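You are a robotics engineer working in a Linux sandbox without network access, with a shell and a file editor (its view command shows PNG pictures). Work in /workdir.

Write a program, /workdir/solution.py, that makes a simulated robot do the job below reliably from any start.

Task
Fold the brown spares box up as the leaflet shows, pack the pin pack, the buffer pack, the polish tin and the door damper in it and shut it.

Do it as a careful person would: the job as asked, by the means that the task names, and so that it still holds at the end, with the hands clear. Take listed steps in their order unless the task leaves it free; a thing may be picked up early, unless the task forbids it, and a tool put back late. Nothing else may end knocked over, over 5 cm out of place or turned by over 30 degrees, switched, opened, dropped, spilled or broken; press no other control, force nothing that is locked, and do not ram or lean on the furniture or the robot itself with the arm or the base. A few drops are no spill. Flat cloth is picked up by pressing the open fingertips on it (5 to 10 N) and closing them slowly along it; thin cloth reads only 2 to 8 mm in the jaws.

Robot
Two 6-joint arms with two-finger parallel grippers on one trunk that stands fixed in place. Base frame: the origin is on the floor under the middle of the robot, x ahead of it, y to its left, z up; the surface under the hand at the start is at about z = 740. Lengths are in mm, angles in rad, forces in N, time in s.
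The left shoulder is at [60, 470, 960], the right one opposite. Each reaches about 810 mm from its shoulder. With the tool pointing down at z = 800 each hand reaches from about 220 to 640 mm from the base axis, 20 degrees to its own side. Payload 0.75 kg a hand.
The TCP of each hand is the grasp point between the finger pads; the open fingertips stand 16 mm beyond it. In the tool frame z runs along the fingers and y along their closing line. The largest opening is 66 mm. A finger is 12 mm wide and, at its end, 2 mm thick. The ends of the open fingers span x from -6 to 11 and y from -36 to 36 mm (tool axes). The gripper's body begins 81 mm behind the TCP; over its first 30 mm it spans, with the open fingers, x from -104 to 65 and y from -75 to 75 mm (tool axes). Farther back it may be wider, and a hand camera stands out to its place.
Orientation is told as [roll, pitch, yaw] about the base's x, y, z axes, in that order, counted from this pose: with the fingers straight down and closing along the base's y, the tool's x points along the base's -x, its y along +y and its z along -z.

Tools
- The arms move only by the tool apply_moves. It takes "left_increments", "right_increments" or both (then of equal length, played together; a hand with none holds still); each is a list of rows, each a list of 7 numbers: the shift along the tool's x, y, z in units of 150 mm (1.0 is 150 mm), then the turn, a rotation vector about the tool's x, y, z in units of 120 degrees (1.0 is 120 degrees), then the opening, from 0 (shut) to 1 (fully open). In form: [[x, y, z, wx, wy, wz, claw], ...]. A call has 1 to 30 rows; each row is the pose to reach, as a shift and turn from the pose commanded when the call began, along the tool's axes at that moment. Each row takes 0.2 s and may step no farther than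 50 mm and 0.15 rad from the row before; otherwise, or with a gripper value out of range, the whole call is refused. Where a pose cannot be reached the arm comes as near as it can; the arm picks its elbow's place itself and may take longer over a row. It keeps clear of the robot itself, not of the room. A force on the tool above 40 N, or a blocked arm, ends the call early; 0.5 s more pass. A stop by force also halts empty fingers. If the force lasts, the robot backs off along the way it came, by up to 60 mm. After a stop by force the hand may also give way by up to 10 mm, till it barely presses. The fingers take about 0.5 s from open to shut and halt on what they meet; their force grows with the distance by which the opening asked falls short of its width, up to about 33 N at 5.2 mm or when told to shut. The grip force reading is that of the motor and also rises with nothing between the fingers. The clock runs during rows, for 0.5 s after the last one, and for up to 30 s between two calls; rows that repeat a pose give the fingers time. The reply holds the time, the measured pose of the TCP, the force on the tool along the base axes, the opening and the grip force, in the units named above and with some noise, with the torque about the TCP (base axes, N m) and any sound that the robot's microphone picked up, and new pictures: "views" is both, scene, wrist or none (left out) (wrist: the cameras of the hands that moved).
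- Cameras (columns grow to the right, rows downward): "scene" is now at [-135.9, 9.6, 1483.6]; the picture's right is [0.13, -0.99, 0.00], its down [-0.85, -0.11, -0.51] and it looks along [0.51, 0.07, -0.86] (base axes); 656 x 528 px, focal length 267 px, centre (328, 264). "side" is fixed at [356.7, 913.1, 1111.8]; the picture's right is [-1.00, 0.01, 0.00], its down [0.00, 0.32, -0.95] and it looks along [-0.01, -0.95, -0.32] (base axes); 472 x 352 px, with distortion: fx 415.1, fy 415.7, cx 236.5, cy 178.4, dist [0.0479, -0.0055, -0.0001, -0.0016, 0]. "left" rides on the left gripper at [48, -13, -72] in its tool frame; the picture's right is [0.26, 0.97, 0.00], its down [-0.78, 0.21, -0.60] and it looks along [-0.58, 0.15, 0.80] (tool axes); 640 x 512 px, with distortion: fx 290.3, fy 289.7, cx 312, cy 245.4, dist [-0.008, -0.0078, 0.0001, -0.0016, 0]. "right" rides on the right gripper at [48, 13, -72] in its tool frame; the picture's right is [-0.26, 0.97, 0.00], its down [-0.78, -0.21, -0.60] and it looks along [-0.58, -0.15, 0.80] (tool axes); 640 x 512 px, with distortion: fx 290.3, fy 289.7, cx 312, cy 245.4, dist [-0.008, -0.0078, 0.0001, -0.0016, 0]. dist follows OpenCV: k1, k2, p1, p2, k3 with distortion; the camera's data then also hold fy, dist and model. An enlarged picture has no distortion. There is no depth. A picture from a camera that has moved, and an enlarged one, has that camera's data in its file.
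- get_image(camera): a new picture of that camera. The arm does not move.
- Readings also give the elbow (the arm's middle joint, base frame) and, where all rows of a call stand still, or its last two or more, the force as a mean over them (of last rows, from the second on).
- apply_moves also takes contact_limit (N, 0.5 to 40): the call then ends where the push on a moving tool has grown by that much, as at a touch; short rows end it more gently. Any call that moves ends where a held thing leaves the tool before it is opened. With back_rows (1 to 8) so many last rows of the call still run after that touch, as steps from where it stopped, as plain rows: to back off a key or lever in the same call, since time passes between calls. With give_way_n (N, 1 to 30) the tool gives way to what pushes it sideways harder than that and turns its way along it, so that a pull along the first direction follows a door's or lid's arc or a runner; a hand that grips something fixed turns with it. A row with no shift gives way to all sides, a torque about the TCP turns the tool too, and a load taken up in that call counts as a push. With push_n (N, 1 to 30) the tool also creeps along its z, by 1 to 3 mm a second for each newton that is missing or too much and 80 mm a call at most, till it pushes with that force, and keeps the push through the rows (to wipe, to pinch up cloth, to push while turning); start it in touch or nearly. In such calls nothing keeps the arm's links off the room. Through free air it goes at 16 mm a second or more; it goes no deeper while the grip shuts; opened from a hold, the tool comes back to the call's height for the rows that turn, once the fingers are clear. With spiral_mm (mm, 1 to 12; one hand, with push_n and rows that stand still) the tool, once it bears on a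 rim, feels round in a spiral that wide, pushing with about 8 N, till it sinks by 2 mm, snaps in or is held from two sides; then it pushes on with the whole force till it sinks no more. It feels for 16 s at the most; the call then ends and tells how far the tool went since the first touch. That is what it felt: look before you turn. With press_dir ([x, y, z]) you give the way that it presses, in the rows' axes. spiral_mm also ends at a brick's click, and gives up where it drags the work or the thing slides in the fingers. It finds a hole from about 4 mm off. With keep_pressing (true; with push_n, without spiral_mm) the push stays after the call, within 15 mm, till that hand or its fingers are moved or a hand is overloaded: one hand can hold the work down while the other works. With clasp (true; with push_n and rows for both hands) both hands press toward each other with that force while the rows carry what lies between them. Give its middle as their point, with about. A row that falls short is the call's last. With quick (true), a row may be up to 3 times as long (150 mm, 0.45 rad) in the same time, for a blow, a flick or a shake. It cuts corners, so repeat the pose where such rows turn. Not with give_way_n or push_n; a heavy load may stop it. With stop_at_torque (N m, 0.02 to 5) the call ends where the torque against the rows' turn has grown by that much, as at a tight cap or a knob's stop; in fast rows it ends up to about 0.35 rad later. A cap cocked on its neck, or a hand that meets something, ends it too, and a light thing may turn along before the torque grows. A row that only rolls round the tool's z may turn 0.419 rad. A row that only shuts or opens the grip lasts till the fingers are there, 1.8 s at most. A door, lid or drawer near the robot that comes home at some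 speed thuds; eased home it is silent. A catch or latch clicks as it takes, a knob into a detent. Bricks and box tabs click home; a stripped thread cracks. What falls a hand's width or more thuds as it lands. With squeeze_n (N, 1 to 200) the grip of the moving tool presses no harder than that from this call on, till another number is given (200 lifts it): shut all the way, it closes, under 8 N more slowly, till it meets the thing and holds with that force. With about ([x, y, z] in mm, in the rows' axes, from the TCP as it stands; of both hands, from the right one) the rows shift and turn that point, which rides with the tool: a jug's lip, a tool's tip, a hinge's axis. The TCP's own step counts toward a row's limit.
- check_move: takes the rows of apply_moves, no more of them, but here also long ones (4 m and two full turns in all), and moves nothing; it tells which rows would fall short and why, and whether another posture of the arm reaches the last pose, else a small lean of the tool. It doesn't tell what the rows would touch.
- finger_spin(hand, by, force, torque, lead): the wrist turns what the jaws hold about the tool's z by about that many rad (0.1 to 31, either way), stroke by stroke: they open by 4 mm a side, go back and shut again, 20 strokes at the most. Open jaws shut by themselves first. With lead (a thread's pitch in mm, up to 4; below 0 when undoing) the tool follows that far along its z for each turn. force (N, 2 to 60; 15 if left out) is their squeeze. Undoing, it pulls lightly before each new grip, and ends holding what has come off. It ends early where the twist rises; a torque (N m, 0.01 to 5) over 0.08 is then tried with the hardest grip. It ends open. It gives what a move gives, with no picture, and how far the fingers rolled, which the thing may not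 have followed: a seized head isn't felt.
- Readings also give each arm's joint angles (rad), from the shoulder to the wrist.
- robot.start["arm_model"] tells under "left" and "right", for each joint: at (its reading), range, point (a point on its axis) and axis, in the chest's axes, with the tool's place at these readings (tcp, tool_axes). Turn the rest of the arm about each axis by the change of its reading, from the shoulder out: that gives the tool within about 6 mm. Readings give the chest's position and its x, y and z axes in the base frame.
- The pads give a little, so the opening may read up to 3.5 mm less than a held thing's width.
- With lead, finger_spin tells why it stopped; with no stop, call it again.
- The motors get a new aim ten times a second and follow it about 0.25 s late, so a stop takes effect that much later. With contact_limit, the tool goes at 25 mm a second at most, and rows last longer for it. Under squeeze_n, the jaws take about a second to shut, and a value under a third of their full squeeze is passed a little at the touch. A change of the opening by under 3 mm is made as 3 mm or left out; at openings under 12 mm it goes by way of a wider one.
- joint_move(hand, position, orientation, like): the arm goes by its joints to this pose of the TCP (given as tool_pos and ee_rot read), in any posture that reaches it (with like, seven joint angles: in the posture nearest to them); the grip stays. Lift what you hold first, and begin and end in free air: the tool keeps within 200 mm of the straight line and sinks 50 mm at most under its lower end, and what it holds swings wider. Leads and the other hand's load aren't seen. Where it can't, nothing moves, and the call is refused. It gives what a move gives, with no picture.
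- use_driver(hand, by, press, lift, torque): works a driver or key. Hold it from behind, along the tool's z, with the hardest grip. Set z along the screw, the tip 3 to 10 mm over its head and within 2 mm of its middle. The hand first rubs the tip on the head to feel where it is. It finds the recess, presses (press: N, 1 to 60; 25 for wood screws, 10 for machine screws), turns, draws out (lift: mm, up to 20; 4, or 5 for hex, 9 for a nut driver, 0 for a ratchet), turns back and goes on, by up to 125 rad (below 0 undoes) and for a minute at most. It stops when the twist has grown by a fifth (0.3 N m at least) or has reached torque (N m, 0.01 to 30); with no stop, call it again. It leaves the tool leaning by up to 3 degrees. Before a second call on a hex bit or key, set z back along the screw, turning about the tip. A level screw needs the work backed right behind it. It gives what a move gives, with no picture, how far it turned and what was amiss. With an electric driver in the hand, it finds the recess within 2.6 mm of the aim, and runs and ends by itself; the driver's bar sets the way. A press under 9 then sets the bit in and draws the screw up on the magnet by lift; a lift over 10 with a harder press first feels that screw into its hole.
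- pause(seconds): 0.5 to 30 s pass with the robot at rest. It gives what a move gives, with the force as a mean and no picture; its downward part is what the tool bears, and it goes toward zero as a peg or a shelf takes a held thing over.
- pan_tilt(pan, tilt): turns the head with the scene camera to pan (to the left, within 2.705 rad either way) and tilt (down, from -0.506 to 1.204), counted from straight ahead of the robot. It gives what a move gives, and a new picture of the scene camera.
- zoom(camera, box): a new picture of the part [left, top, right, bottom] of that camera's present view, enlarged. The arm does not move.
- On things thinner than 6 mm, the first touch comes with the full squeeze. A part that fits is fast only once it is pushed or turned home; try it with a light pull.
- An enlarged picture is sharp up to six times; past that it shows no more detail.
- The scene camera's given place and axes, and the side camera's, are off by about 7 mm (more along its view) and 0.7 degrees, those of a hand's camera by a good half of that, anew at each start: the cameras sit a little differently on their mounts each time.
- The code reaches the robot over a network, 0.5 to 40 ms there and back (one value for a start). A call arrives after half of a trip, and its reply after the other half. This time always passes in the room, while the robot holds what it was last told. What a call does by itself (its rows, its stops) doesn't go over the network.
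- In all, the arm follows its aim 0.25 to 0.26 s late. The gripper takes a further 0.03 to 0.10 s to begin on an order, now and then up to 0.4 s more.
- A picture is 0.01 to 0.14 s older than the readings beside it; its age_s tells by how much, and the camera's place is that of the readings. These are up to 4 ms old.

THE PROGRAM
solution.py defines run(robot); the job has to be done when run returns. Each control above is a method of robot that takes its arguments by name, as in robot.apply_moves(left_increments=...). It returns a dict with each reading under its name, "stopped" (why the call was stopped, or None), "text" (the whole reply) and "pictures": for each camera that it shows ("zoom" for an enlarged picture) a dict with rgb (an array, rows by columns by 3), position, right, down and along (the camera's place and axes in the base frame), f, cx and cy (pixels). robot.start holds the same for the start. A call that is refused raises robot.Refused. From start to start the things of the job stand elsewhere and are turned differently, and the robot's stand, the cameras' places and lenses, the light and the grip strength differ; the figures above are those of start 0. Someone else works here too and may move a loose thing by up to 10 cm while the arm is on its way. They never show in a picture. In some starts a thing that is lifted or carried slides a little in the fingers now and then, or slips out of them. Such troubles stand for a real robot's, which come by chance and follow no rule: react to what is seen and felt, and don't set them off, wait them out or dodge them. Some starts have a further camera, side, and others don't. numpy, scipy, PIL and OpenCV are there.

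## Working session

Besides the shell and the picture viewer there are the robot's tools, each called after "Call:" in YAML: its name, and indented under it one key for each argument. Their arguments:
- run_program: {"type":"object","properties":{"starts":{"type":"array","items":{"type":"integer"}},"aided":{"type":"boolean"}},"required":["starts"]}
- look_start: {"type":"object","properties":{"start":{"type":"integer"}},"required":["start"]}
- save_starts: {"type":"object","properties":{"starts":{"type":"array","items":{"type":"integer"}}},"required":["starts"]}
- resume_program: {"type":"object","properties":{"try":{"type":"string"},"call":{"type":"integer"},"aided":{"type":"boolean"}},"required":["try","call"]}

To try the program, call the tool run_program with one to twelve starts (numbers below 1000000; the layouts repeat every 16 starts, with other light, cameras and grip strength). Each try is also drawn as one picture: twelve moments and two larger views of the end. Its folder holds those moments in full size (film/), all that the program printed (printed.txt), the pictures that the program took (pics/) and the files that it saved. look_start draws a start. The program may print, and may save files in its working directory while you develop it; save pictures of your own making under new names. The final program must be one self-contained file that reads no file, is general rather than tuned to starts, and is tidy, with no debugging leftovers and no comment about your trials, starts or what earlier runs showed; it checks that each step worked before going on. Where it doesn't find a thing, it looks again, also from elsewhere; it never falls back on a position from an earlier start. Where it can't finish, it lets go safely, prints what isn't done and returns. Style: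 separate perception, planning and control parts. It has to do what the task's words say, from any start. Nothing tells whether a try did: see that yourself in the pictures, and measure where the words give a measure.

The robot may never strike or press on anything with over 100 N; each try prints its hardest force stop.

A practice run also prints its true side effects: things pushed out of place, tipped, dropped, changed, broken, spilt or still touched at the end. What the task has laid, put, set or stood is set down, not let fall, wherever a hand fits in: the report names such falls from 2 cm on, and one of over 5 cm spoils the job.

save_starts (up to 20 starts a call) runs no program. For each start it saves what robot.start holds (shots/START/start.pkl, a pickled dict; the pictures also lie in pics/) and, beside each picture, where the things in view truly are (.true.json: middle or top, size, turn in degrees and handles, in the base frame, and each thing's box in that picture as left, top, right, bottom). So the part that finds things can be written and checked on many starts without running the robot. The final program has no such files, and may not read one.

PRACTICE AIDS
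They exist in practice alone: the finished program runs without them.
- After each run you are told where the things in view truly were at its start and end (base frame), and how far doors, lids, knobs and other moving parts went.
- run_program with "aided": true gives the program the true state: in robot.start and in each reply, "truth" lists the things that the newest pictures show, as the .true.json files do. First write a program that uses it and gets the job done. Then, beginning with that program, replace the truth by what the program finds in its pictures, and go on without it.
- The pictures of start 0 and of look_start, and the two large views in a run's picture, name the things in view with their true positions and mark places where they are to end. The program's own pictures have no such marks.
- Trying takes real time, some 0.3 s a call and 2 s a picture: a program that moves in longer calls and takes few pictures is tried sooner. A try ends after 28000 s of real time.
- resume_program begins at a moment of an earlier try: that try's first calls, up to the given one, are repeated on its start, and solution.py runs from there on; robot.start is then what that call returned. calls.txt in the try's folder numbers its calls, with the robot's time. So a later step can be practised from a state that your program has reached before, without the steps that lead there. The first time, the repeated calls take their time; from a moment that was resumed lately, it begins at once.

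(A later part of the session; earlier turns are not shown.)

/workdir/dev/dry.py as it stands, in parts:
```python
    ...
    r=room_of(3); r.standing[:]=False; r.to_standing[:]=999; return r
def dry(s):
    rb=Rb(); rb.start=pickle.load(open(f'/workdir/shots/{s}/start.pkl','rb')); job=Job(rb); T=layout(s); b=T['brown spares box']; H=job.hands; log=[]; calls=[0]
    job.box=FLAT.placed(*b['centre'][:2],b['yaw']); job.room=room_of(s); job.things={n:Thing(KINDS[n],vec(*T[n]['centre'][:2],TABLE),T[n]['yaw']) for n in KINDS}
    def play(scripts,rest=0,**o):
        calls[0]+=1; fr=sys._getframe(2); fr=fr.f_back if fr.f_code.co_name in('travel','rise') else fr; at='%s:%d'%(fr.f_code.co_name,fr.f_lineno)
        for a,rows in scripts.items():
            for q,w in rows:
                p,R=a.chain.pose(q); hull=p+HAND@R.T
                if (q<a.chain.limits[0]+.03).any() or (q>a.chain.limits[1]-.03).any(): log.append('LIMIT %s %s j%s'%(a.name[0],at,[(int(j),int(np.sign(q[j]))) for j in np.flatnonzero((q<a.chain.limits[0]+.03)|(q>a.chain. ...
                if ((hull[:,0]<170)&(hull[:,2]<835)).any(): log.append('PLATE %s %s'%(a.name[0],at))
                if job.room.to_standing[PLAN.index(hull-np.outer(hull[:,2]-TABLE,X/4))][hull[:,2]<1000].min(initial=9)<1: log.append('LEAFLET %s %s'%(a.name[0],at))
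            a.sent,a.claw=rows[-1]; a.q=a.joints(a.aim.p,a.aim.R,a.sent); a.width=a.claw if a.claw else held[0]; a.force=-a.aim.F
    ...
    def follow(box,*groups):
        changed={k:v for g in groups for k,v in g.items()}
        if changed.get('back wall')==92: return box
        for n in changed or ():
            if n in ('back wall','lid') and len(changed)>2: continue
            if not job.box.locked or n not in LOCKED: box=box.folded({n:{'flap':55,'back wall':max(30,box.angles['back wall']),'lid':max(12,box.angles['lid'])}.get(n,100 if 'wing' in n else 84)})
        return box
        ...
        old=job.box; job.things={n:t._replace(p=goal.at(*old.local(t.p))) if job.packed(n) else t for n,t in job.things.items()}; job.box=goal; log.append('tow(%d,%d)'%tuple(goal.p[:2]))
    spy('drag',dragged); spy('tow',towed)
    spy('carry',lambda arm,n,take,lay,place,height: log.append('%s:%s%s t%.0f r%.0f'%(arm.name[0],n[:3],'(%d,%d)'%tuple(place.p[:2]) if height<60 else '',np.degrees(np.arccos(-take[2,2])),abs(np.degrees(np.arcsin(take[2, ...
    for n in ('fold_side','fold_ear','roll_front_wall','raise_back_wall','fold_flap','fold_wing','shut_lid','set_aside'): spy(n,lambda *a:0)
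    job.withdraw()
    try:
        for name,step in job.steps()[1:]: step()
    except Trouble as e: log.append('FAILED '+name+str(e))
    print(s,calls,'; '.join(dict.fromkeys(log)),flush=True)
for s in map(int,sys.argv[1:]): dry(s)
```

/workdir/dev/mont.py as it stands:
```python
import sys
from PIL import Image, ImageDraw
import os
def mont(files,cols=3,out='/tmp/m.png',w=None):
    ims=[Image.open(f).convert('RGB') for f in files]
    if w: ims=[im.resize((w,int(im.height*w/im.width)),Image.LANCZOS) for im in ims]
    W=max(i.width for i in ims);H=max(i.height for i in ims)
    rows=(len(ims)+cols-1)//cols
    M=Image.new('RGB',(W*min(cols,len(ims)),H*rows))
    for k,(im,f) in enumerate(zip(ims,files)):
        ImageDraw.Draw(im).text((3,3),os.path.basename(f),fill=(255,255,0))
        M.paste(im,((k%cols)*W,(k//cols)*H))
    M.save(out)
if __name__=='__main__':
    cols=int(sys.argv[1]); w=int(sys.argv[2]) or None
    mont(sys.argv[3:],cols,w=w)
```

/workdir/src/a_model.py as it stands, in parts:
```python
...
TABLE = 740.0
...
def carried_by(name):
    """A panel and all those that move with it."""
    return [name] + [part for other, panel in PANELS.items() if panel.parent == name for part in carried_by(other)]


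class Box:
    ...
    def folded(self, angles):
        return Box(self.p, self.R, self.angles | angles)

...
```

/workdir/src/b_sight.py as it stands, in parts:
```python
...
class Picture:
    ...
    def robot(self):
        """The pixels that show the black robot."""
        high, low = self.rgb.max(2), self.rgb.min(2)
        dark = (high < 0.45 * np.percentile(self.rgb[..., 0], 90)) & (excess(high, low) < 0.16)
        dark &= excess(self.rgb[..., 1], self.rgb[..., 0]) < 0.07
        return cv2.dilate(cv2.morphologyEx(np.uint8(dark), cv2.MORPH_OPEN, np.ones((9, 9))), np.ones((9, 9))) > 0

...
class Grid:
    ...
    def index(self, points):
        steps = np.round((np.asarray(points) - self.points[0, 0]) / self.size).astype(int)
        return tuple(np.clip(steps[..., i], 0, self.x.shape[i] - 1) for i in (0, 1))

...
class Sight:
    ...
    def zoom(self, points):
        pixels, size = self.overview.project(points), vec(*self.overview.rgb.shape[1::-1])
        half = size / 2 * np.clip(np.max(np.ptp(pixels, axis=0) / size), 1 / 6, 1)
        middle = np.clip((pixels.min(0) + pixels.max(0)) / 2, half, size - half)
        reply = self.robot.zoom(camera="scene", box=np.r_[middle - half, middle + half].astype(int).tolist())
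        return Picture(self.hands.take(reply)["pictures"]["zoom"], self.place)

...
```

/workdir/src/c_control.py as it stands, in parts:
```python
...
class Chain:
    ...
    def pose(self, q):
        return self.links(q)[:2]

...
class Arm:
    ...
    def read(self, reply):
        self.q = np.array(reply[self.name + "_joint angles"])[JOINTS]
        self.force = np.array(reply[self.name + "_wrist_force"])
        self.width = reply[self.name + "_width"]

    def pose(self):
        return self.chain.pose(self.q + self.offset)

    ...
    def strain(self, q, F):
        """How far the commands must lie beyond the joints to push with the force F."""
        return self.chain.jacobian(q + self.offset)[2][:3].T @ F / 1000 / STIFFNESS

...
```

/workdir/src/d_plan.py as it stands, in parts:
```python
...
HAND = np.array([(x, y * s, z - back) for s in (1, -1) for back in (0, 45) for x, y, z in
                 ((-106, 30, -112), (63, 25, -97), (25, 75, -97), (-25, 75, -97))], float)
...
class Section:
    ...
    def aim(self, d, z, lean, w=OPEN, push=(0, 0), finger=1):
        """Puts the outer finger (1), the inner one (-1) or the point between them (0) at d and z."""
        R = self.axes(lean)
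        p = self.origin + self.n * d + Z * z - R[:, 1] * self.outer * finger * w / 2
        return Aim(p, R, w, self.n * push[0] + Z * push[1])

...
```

View /workdir/runs/064_start12/film.png

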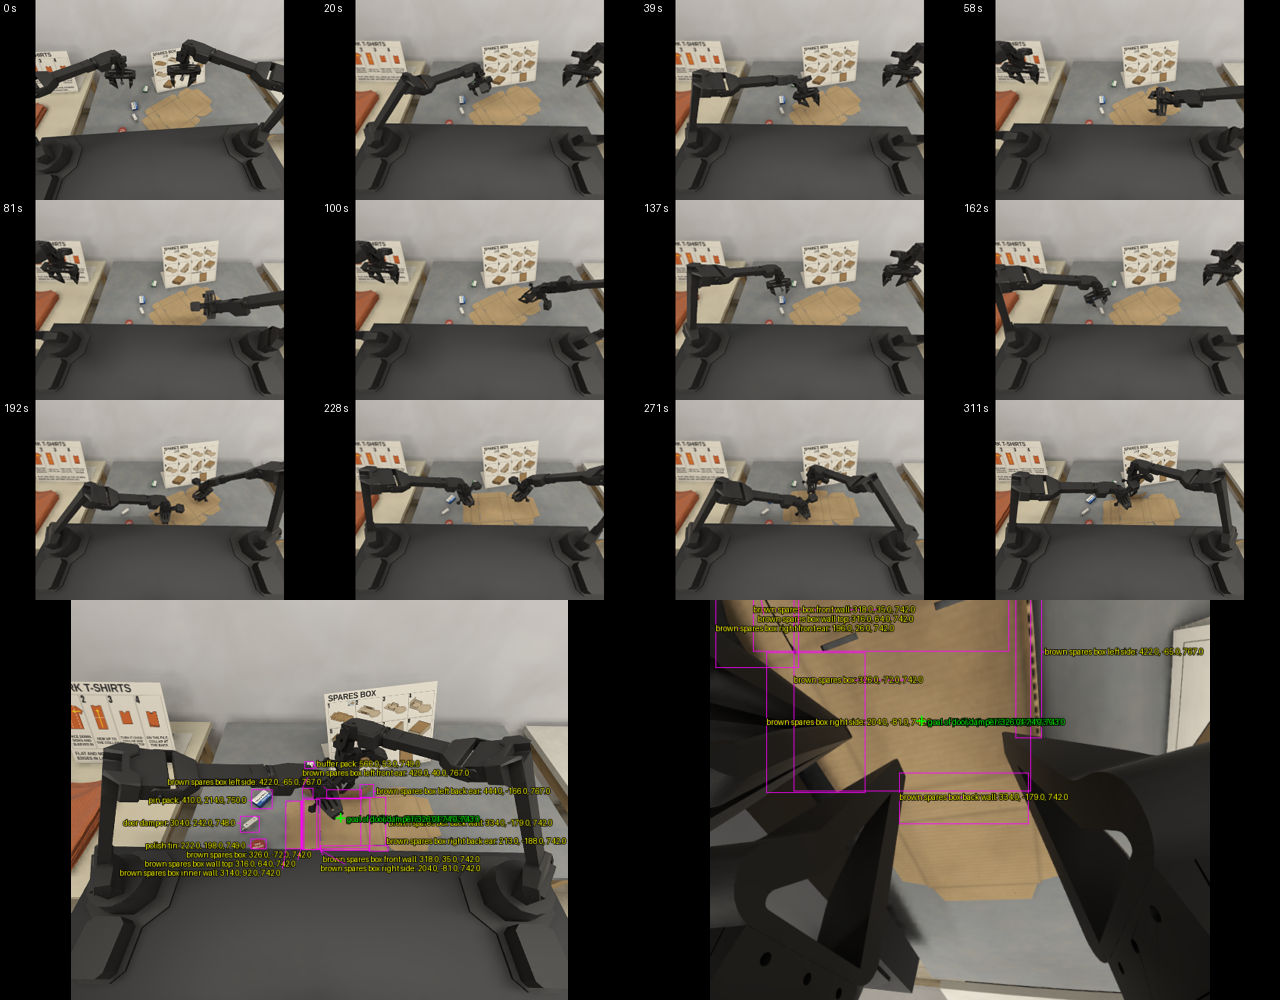

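```bash
cd /workdir; for s in 1 8 12; do ls -l --time-style=+%H:%M:%S runs/064_start$s/follow*.pkl runs/064_start$s/film.png | awk '{print $6}' | sort | sed -n '1p;$p' | tr '\n' ' '; echo; done; sed -n 1455,1464p solution.py; python3 dev/mont.py 3 430 runs/064_start1/pics/080_zoom.png runs/064_start1/pics/087_left.png runs/064_start1/pics/105_zoom.png runs/064_start1/pics/$(ls runs/064_start1/pics | grep png | sed -n '30p')  runs/064_start1/pics/$(ls runs/064_start1/pics | grep png | sed -n '31p') runs/064_start1/pics/$(ls runs/064_start1/pics | grep png | tail -1); ls runs/064_start1/pics | grep png | sed -n '30,34p'; sed -n 66,90p runs/064_start1/calls.txt | tr '\n' ';'
```

```text
00:00:00 04:38:00 
00:00:00 04:40:54 
00:00:00 04:15:28 
            now = np.degrees(np.arctan2(*cut.outer_finger(arm)[::-1])) % 360 + 1
            if now > top - 3 or norm(arm.force) > 27:
                break
            force, last = min(force + 4 * (now < last + 8), 22), now
            hands.move({arm: [arc(min(top, now + 17), 32, force)],
                        holder: self.lean_on(holder, cut.n * min(12, 0.7 * polar(force, now)[1]))}, step=5, rest=2)
        if seconds:
            hands.wait(seconds)
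        hands.move({arm: [arc(angle, 32) for angle in (150, 125, 100, 80, 60) if angle < top],
                    holder: self.lean_on(holder, ZERO)}, step=6)
105_zoom.png
106_zoom.png
110_left.png
127_zoom.png
128_zoom.png
66 123.9 s pause;67 124.0 s zoom;68 129.9 s apply_moves;69 130.8 s apply_moves;70 130.8 s get_image;71 132.4 s apply_moves;72 133.1 s apply_moves;73 133.8 s apply_moves;74 134.5 s apply_moves;75 136.0 s apply_moves;76 138.1 s apply_moves;77 139.5 s apply_moves;78 141.2 s apply_moves;79 142.7 s apply_moves;80 143.4 s apply_moves;81 144.7 s apply_moves;82 146.1 s apply_moves;83 147.6 s apply_moves;84 148.5 s apply_moves;85 150.5 s apply_moves;86 150.5 s zoom;87 150.9 s zoom;88 157.7 s apply_moves;89 158.7 s apply_moves;90 158.7 s get_image;
```

View /tmp/m.png

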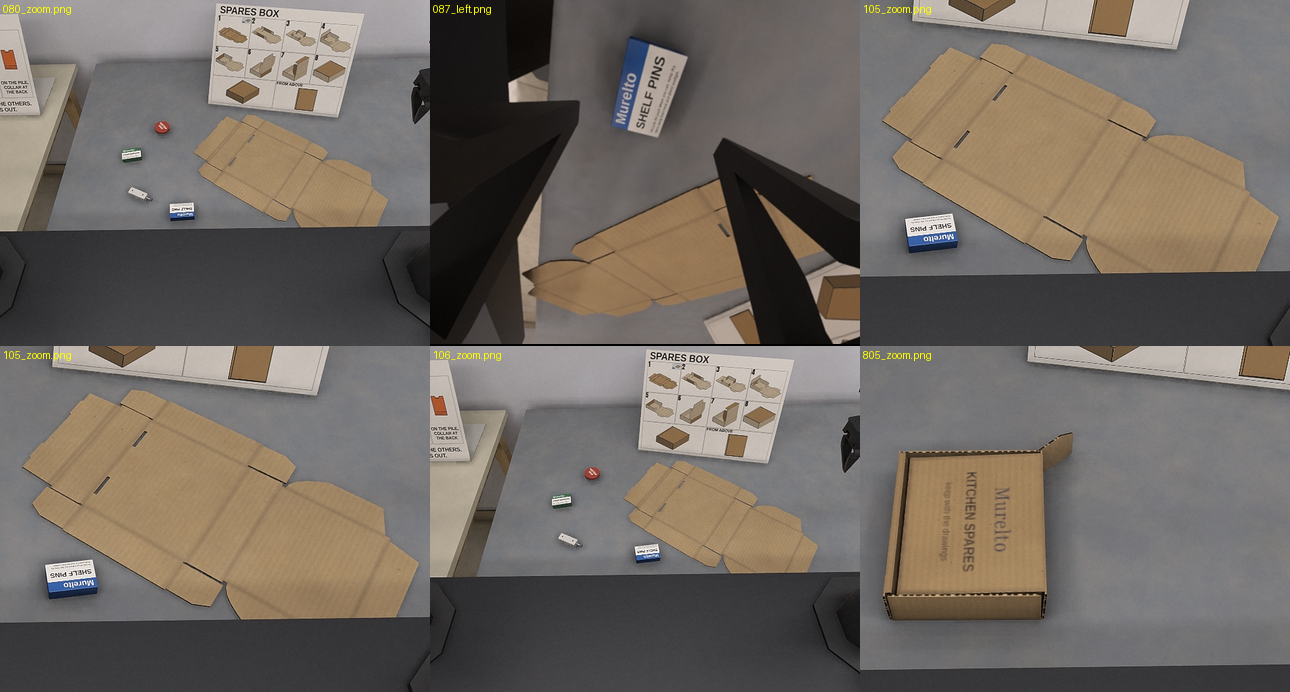

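```bash
cd /workdir; cat > solution.py <<'E'
def run(robot):
    print(robot.start['text'][:900])
    r=robot.zoom(camera='scene',box=[200,120,420,300]); print([(t['name'],t['centre']) for t in r['truth'] if 'box' not in t['name']])
    robot.get_image(camera='left')
    for i in range(3): print(robot.pause(seconds=0.5)['left_width'])
E
```

```text
(no output)
```

Call:
resume_program:
  try: "064_start1"
  call: 76
  aided: true

```text
start 1: the program ran to its end; ended at 141 s after 5 calls; force stops 0; side effects: none; picture: runs/065_start1/film.png
truly, at the start (base frame, mm): brown spares box middle [428.0, -180.0, 741.0], turned 144.0 degrees; pin pack middle [264.0, 53.0, 750.0], turned 93.0 degrees; brown spares box inside top [427.0, -182.0, 743.0], turned 144.0 degrees; buffer pack middle [455.0, 206.0, 749.0], turned -80.0 degrees; polish tin middle [558.0, 123.0, 749.0], turned 39.0 degrees; door damper middle [317.0, 166.0, 748.0], turned -116.0 degrees; brown spares box right side middle [330.0, -108.0, 741.0], turned to 0.0 degrees (shut 90.0, open 0.0); brown spares box back wall middle [365.0, -267.0, 741.0], turned to -0.0 degrees (shut 90.0, open 0.0); brown spares box right back ear middle [267.0, -195.0, 741.0], turned to 0.0 degrees (shut 90.0, open 0.0); brown spares box front wall middle [492.0, -94.0, 741.0], turned to -0.0 degrees (shut 90.0, open 0.0); brown spares box right front ear middle [393.0, -22.0, 741.0], turned to -0.0 degrees (shut 90.0, open 0.0); brown spares box wall top middle [509.0, -70.0, 741.0], turned to -0.0 degrees (shut 90.0, open 0.0); brown spares box left side middle [527.0, -252.0, 741.0], turned to 0.0 degrees (shut 90.0, open 0.0); brown spares box inner wall middle [525.0, -48.0, 741.0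], turned to -0.0 degrees (shut 90.0, open 0.0); brown spares box left back ear middle [464.0, -339.0, 741.0], turned to 0.0 degrees (shut 90.0, open 0.0); brown spares box lid middle [305.0, -350.0, 741.0], turned to 0.0 degrees (shut 90.0, open 0.0)
truly, at the end (base frame, mm): brown spares box middle [428.0, -180.0, 741.0], turned 144.0 degrees; pin pack middle [275.0, -38.0, 750.0], turned 96.0 degrees; brown spares box inside top [427.0, -182.0, 743.0], turned 144.0 degrees; buffer pack middle [455.0, 206.0, 749.0], turned -80.0 degrees; polish tin middle [558.0, 123.0, 749.0], turned 39.0 degrees; door damper middle [317.0, 166.0, 748.0], turned -116.0 degrees; brown spares box right front ear middle [393.0, -22.0, 741.0], turned to -0.0 degrees (shut 90.0, open 0.0); brown spares box right side middle [330.0, -108.0, 741.0], turned to 0.0 degrees (shut 90.0, open 0.0); brown spares box right back ear middle [267.0, -195.0, 741.0], turned to 0.0 degrees (shut 90.0, open 0.0); brown spares box front wall middle [492.0, -94.0, 741.0], turned to -0.0 degrees (shut 90.0, open 0.0); brown spares box wall top middle [509.0, -70.0, 741.0], turned to -0.0 degrees (shut 90.0, open 0.0); brown spares box inner wall middle [525.0, -48.0, 741.0], turned to -0.0 degrees (shut 90.0, open 0.0); brown spares box left lid wing middle [393.0, -418.0, 741.0], turned to 0.0 degrees (shut 90.0, open 0.0); brown spares box lid flap middle [248.0, -428.0, 741.0], turned to 0.0 degrees (shut 90.0, open 0.0); brown spares box lid middle [305.0, -350.0, 741.0], turned to 0.0 degrees (shut 90.0, open 0.0); brown spares box left back ear middle [464.0, -339.0, 741.0], turned to 0.0 degrees (shut 90.0, open 0.0)
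truly, parts that move: brown spares box right side turns from 90 (shut) to 0 (open) degrees: 0 at the start, 0 to 0 on the way, 0 at the end; brown spares box back wall turns from 90 (shut) to 0 (open) degrees: -0 at the start, -0 to -0 on the way, -0 at the end; brown spares box right back ear turns from 90 (shut) to 0 (open) degrees: 0 at the start, 0 to 0 on the way, 0 at the end; brown spares box front wall turns from 90 (shut) to 0 (open) degrees: -0 at the start, -0 to -0 on the way, -0 at the end; brown spares box right front ear turns from 90 (shut) to 0 (open) degrees: -0 at the start, -0 to -0 on the way, -0 at the end; brown spares box wall top turns from 90 (shut) to 0 (open) degrees: -0 at the start, -0 to -0 on the way, -0 at the end; brown spares box left side turns from 90 (shut) to 0 (open) degrees: 0 at the start, 0 to 0 on the way, 0 at the end; brown spares box inner wall turns from 90 (shut) to 0 (open) degrees: -0 at the start, -0 to -0 on the way, -0 at the end
time: 138.1
left_tool_pos: [269.5, 54.2, 761.8]
left_ee_rot: [0.047, 0.061, -1.618]
left_wrist_force: [-1.4, 1.9, 0.4]
left_mean force: [-1.66, 3.8, 1.24]
left_moment: [0.06, 0.02, -0.01]
left_width: 36.4
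left_grip_force: 0.0
left_joint angles: [1.134, 0.702, 0.0, 1.552, -0.089, 0.923, -0.431]
left_elbow: [160.8, 253.2, 1151.0]
right_tool_pos: [333.8, -469.9, 1018.6]
right_ee_rot: [-0.002, -0.002, 0.007]
right_wrist_force: [-1.3, -0.2, 0.6]
right_mean force: [-0.92, -0.22, -0.09]
right_moment: [0.01, -0.03, -0.06]
right_width: 66.1
right_grip_force: 0.1
right_joint angles: [0.002, -0.272, 0.0, 1.998, -0.002, 1.414, -0.007]
right_elbow: [37.2, -470.0, 1265.0]
left joints allow a turn about the tool's z of: [2.618, -3.491]
chest position: [0.1, 0.1, 960.0]
chest axes: [[1.0, 0.0, 0.0], [0.0, 1.0, 0.0], [0.0, 0.0, 1.0]]
head pan, tilt: [-0.002, 0.951]
[('pin pack', [275.0, -38.0, 750.0]), ('buffer pack', [455.0, 206.0, 749.0]), ('polish tin', [558.0, 123.0, 749.0]), ('door damper', [317.0, 166.0, 748.0])]
18.8
0.0
0.0
```

```bash
cd /workdir
python3 - <<'E'
s=open('dev/dry.py').read()
s=s.replace('''def dry(s):''','''from scipy.optimize import nnls
def hull(a,q,w):
    p,R=a.chain.pose(q); pts=np.vstack([HAND,[(0,w/2+2,0),(0,-w/2-2,0),(30,30,-216),(30,-30,-216),(-30,30,-216),(-30,-30,-216)]]); return p+pts@R.T
def apart(A,B):
    c=A.mean(0); A=A-c; B=B-c; M=np.zeros((5,len(A)+len(B))); M[:3]=np.vstack([A,-B]).T; M[3,:len(A)]=1e4; M[4,len(A):]=1e4
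    return nnls(M,np.array([0,0,0,1e4,1e4]),maxiter=2000)[1]
NEG=float(__import__('os').environ.get('NEG',0)); CL=float(__import__('os').environ.get('CL',25))
def dry(s):
    near={}''')
s=s.replace('''        for a,rows in scripts.items():
            for q,w in rows:''','''        for i in range(max(map(len,scripts.values()))):
            qs=[(a,*(scripts[a][min(i,len(scripts[a])-1)] if a in scripts else (a.sent,a.claw))) for a in H.both]
            if fr.f_code.co_name=='crease' and scripts.get(H.right): qs[1]=(H.right,qs[1][1]+H.right.strain(qs[1][1],H.right.aim.F*(1.8 if fr.f_locals['length']>50 else .6)),qs[1][2])
            if abs(qs[0][0].chain.pose(qs[0][1])[0][1]-qs[1][0].chain.pose(qs[1][1])[0][1])<330:
                f2=fr
                while f2 and not f2.f_code.co_name.startswith(('fold_','roll_f','raise_b','shut_l','drag','withd')): f2=f2.f_back
                k=(f2.f_code.co_name.split('_')[-1]+f2.f_locals.get('side','')+f2.f_locals.get('end','')) if f2 else at; near[k]=min(near.get(k,(999,)),(apart(hull(*qs[0]),hull(*qs[1])),at))
        for a,rows in scripts.items():
            for q,w in rows:''').replace("p,R=a.chain.pose(q); hull=p+HAND@R.T","p,R=a.chain.pose(q); hl=p+HAND@R.T").replace("((hull[:,0]<170)&(hull[:,2]<835))","((hl[:,0]<170)&(hl[:,2]<835))").replace("PLAN.index(hull-np.outer(hull[:,2]-TABLE,X/4))][hull[:,2]<1000]","PLAN.index(hl-np.outer(hl[:,2]-TABLE,X/4))][hl[:,2]<1000]")
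s=s.replace("print(s,calls,'; '.join(dict.fromkeys(log)),flush=True)","print(s,calls,'; '.join(l for l in dict.fromkeys(log) if '-q' not in sys.argv or l[0].isupper()),'|',*['%s=%d@%s'%(k,*v) for k,v in near.items() if v[0]<CL],flush=True)").replace("for s in map(int,sys.argv[1:]): dry(s)","for s in [int(a) for a in sys.argv[1:] if a.isdigit()]: dry(s)")
s=s.replace("        return box\n    job.sight.follow","        if NEG and 'side' in ''.join(changed): box=box.folded({n:-NEG for n in carried_by(list(changed)[0])[1:]})\n        return box\n    job.sight.follow")
open('dev/dry.py','w').write(s)
E
CL=70 python3 dev/dry.py -q 12 & CL=70 python3 dev/dry.py -q 8 0; wait
```

```text
12 [394]  | withdraw=0@withdraw:1201 sidefar=0@catch_edge:1412 sidenear=0@catch_edge:1412 earnearback=47@fold_ear:1513 earnearfront=35@fold_ear:1513 earfarback=46@fold_ear:1515 earfarfront=32@fold_ear:1513 wall=32@touch_down:1218 flap=11@crease:1451 wingfar=0@crease:1451 wingnear=0@catch_edge:1412 lid=32@touch_down:1218
8 [392]  | withdraw=0@withdraw:1201 sidefar=0@catch_edge:1412 sidenear=0@catch_edge:1412 earnearback=47@fold_ear:1513 earnearfront=36@fold_ear:1513 earfarback=48@fold_ear:1515 earfarfront=34@fold_ear:1513 wall=32@touch_down:1218 flap=11@crease:1451 wingfar=0@crease:1451 wingnear=0@catch_edge:1412 lid=32@touch_down:1218
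0 [346]  | withdraw=0@withdraw:1201 sidefar=0@catch_edge:1412 sidenear=0@catch_edge:1412 earnearback=47@fold_ear:1513 earnearfront=35@fold_ear:1513 earfarback=56@fold_ear:1515 earfarfront=42@fold_ear:1513 wall=32@touch_down:1218 flap=11@crease:1451 wingfar=0@crease:1451 wingnear=0@catch_edge:1412 lid=32@touch_down:1218
```

```bash
cd /workdir; wc -l src/*.py; cat src/a_model.py
```

```text
  242 src/a_model.py
  362 src/b_sight.py
  276 src/c_control.py
  247 src/d_plan.py
  632 src/e_job.py
 1759 total
"""Folds a mailer box as its leaflet shows, packs four things in it and shuts it.

Parts: geometry and the model of the box, perception, control, planning, and the steps of the job.
Lengths are in mm and forces in N; hinge angles, yaws and leans are in degrees.
"""
from collections import namedtuple
from copy import copy
from functools import cached_property
from itertools import product

import cv2
import numpy as np
from scipy import ndimage
from scipy.optimize import least_squares
from scipy.spatial.transform import Rotation

# ---------------------------------------------------------------- geometry

X, Y, Z = np.eye(3)
ZERO = np.zeros(3)
TABLE = 740.0


class Trouble(Exception):
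    """A step cannot go on as planned."""


def vec(*values):
    return np.array(values, float)


def norm(v):
    return float(np.linalg.norm(v))


def unit(v):
    return np.asarray(v, float) / norm(v)


def level(v):
    return unit(vec(v[0], v[1], 0))


def cross(a, b):
    return vec(a[1] * b[2] - a[2] * b[1], a[2] * b[0] - a[0] * b[2], a[0] * b[1] - a[1] * b[0])


def tan(degrees):
    return np.tan(np.radians(degrees))


def polar(radius, degrees):
    return radius * vec(np.cos(np.radians(degrees)), np.sin(np.radians(degrees)))


def wrap(degrees):
    return (degrees + 180) % 360 - 180


def spin(axis, radians):
    x, y, z = axis
    c, s = np.cos(radians), np.sin(radians)
    k = 1 - c
    return np.array([[c + x * x * k, x * y * k - z * s, x * z * k + y * s],
                     [y * x * k + z * s, c + y * y * k, y * z * k - x * s],
                     [z * x * k - y * s, z * y * k + x * s, c + z * z * k]])


def turn(axis, degrees):
    return spin(axis, np.radians(degrees))


def to_vector(R):
    return Rotation.from_matrix(R).as_rotvec()


def to_matrix(w):
    return spin(unit(w), norm(w)) if np.any(w) else np.eye(3)


def squared_up(R):
    return Rotation.from_matrix(R).as_matrix()


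def frame(pointing, closing):
    """Axes of a tool whose fingers point one way and close as nearly as they can along another."""
    z = unit(pointing)
    y = unit(closing - (closing @ z) * z)
    return np.array([cross(y, z), y, z]).T


# ---------------------------------------------------------------- the box and its contents

CARD = 2.7
SIGN = {"near": 1, "far": -1}
Panel = namedtuple("Panel", "parent hinge outward outline")


def die_cut():
    """The panels of the flat blank; u runs to the near side, v from the base to the lid."""
    def mirrored(half):
        return half + [(-u, v) for u, v in reversed(half)]

    panels = {
        "base": (None, (0, 0), (0, 1), mirrored([(96.5, -81.5), (96.5, 81.6)])),
        "front wall": ("base", (0, -81.5), (0, -1), mirrored([(97.5, -132.6), (97.5, -81.5)])),
        "wall top": ("front wall", (0, -132.6), (0, -1), mirrored([(93.5, -139.2), (93.5, -132.6)])),
        "inner wall": ("wall top", (0, -139.2), (0, -1), mirrored([(90.5, -188.5), (93.5, -139.2)])),
        "back wall": ("base", (0, 81.6), (0, 1), mirrored([(96.3, 81.6), (96.3, 132.6)])),
        "lid": ("back wall", (0, 132.6), (0, 1), mirrored([(92.3, 132.6), (92.3, 285.4)])),
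        "flap": ("lid", (0, 285.4), (0, 1), mirrored([(87.5, 285.4), (76, 328)]))}
    wall = [(96.5, -78.2), (147.4, -78.2), (147.4, 78.2), (96.5, 78.2)]
    ear = [(99.6, 78.2), (145.6, 78.2), (145.6, 118.3), (135.6, 137.3), (99.6, 137.3)]
    wing = [(92.3, 138.8), (99.8, 140.4), (108.7, 146), (117.8, 155.8), (126.7, 169.2), (135, 186.2),
            (135, 263), (92.3, 279)]
    tab = [(35.5, -188.5), (37.5, -191.5), (68.5, -191.5), (70.5, -188.5)]
    for side, s in SIGN.items():
        panels[side + " side"] = "base", (96.5 * s, 0), (s, 0), np.multiply(wall, (s, 1))
        panels[side + " front ear"] = side + " side", (122 * s, -78.2), (0, -1), np.multiply(ear, (s, -1))
        panels[side + " back ear"] = side + " side", (122 * s, 78.2), (0, 1), np.multiply(ear, (s, 1))
        panels[side + " wing"] = "lid", (92.3 * s, 225), (s, 0), np.multiply(wing, (s, 1))
        panels[side + " tab"] = "inner wall", (53 * s, -188.5), (0, -1), np.multiply(tab, (s, 1))
    return {name: Panel(parent, vec(*hinge, 0), vec(*outward, 0),
                        cv2.convexHull(np.float32(outline))[:, 0].astype(float))
            for name, (parent, hinge, outward, outline) in panels.items()}


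def rim(outline, heights, spacing=4.0):
    """Points along a polygon at each of the heights, and its direction there."""
    rows = []
    for a, b in zip(outline, np.roll(outline, -1, 0)):
        count = max(1, round(norm(b - a) / spacing))
        rows += [(*(a + (b - a) * (i + 0.5) / count), z, *unit(b - a), 0) for i in range(count) for z in heights]
    return np.array(rows)[:, :3], np.array(rows)[:, 3:]


PANELS = die_cut()
RIMS = {name: rim(panel.outline, (-CARD / 2, CARD / 2)) for name, panel in PANELS.items()}


def carried_by(name):
    """A panel and all those that move with it."""
    return [name] + [part for other, panel in PANELS.items() if panel.parent == name for part in carried_by(other)]


class Box:
    """The pose of the base and the angle of each hinge."""

    def __init__(self, p, R, angles=None):
        self.p, self.R = p, R
        self.U, self.V = R[:, 0], R[:, 1]
        self.yaw = np.degrees(np.arctan2(R[1, 0], R[0, 0]))
        self.angles = {name: 0.0 for name in PANELS} | (angles or {})
        self.frames = {None: (R, p)}
        for name, panel in PANELS.items():
            Q, t = self.frames[panel.parent]
            fold = turn(cross(panel.outward, Z), self.angles[name])
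            self.frames[name] = Q @ fold, t + Q @ (panel.hinge - fold @ panel.hinge)

    @property
    def locked(self):
        return LOCKED.items() <= self.angles.items()

    def moves(self, name):
        return not (self.locked and name in LOCKED)

    def placed(self, x, y, yaw):
        return Box(vec(x, y, TABLE + CARD / 2), turn(Z, yaw), self.angles)

    def folded(self, angles):
        return Box(self.p, self.R, self.angles | angles)

    def nudged(self, change, hinges):
        """Shifted and turned by the first six numbers, with the hinges bent by the others."""
        angles = {name: self.angles[name] + by for name, by in zip(hinges, change[6:])}
        return Box(self.p + change[:3], to_matrix(np.radians(change[3:6])) @ self.R, self.angles | angles)

    def at(self, u, v, z=0.0):
        """A point in the axes of the base, with z counted from its underside."""
        return self.p + self.R @ vec(u, v, z - CARD / 2)

    def on(self, name, u, v, off=0.0):
        """Where a point of the flat blank is now, off the middle of the card towards its inner face."""
        Q, t = self.frames[name]
        return Q @ vec(u, v, off) + t

    def local(self, p):
        return self.R.T @ (p - self.p) + Z * CARD / 2

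    def corners(self, name):
        return np.array([self.on(name, u, v) for u, v in PANELS[name].outline])

    def edges(self, names=PANELS):
        points = [RIMS[name][0] @ self.frames[name][0].T + self.frames[name][1] for name in names]
        return np.vstack(points), np.vstack([RIMS[name][1] @ self.frames[name][0].T for name in names])

    def first_hit(self, eye, targets):
        """Where each ray first meets the card, as a share of the way to its target."""
        nearest = np.full(len(targets), np.inf)
        for name, panel in PANELS.items():
            Q, t = self.frames[name]
            start, rays = (eye - t) @ Q, (targets - eye) @ Q
            sides = np.roll(panel.outline, -1, 0) - panel.outline
            inward = np.c_[-sides[:, 1], sides[:, 0]]
            bounds = np.sum(inward * panel.outline, 1)
            for z in (-CARD / 2, CARD / 2):
                share = (z - start[2]) / (rays[:, 2] + 1e-9)
                inside = ((start[:2] + rays[:, :2] * share[:, None]) @ inward.T >= bounds - 0.01).all(1)
                nearest = np.where(inside & (share > 0), np.minimum(nearest, share), nearest)
        return nearest


FLAT = Box(ZERO, np.eye(3))
# The hinges that are fixed once the tabs are in their slots.
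LOCKED = {"front wall": 90, "wall top": 85, "inner wall": 95, "near side": 89, "far side": 89,
          "near front ear": 90, "far front ear": 90}

# Each thing's size, its length with what sticks out at either end, how far its colour runs down its sides,
# and its place in the box: u, v and the turn of its long side from v.
Kind = namedtuple("Kind", "length width height span colour band place")
KINDS = {"polish tin": Kind(47, 47, 19, 47, "red", 7, (-37, 41, 0)),
         "pin pack": Kind(62, 40, 20, 62, "blue", 20, (-37, -22, 0)),
         "buffer pack": Kind(55, 36, 18, 55, "green", 18, (37, -24, 0)),
         "door damper": Kind(52, 20, 17, 86, "white", 0, (33, 36, 90))}


class Thing(namedtuple("Thing", "kind p yaw")):
    """One of the things to be packed, with the point under its middle and the heading of its long side."""

    @property
    def round(self):
        return self.kind.length == self.kind.width

    def shape(self, length, width):
        if self.round:
            corners = [polar(0.5, angle) for angle in range(0, 360, 20)]
        else:
            corners = [(0.5, 0.5), (-0.5, 0.5), (-0.5, -0.5), (0.5, -0.5)]
        return self.p + np.multiply(corners, (length, width)) @ turn(Z, self.yaw)[:, :2].T

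    def footprint(self, beside=0.0):
        return self.shape(self.kind.span, self.kind.width + 2 * beside)
```

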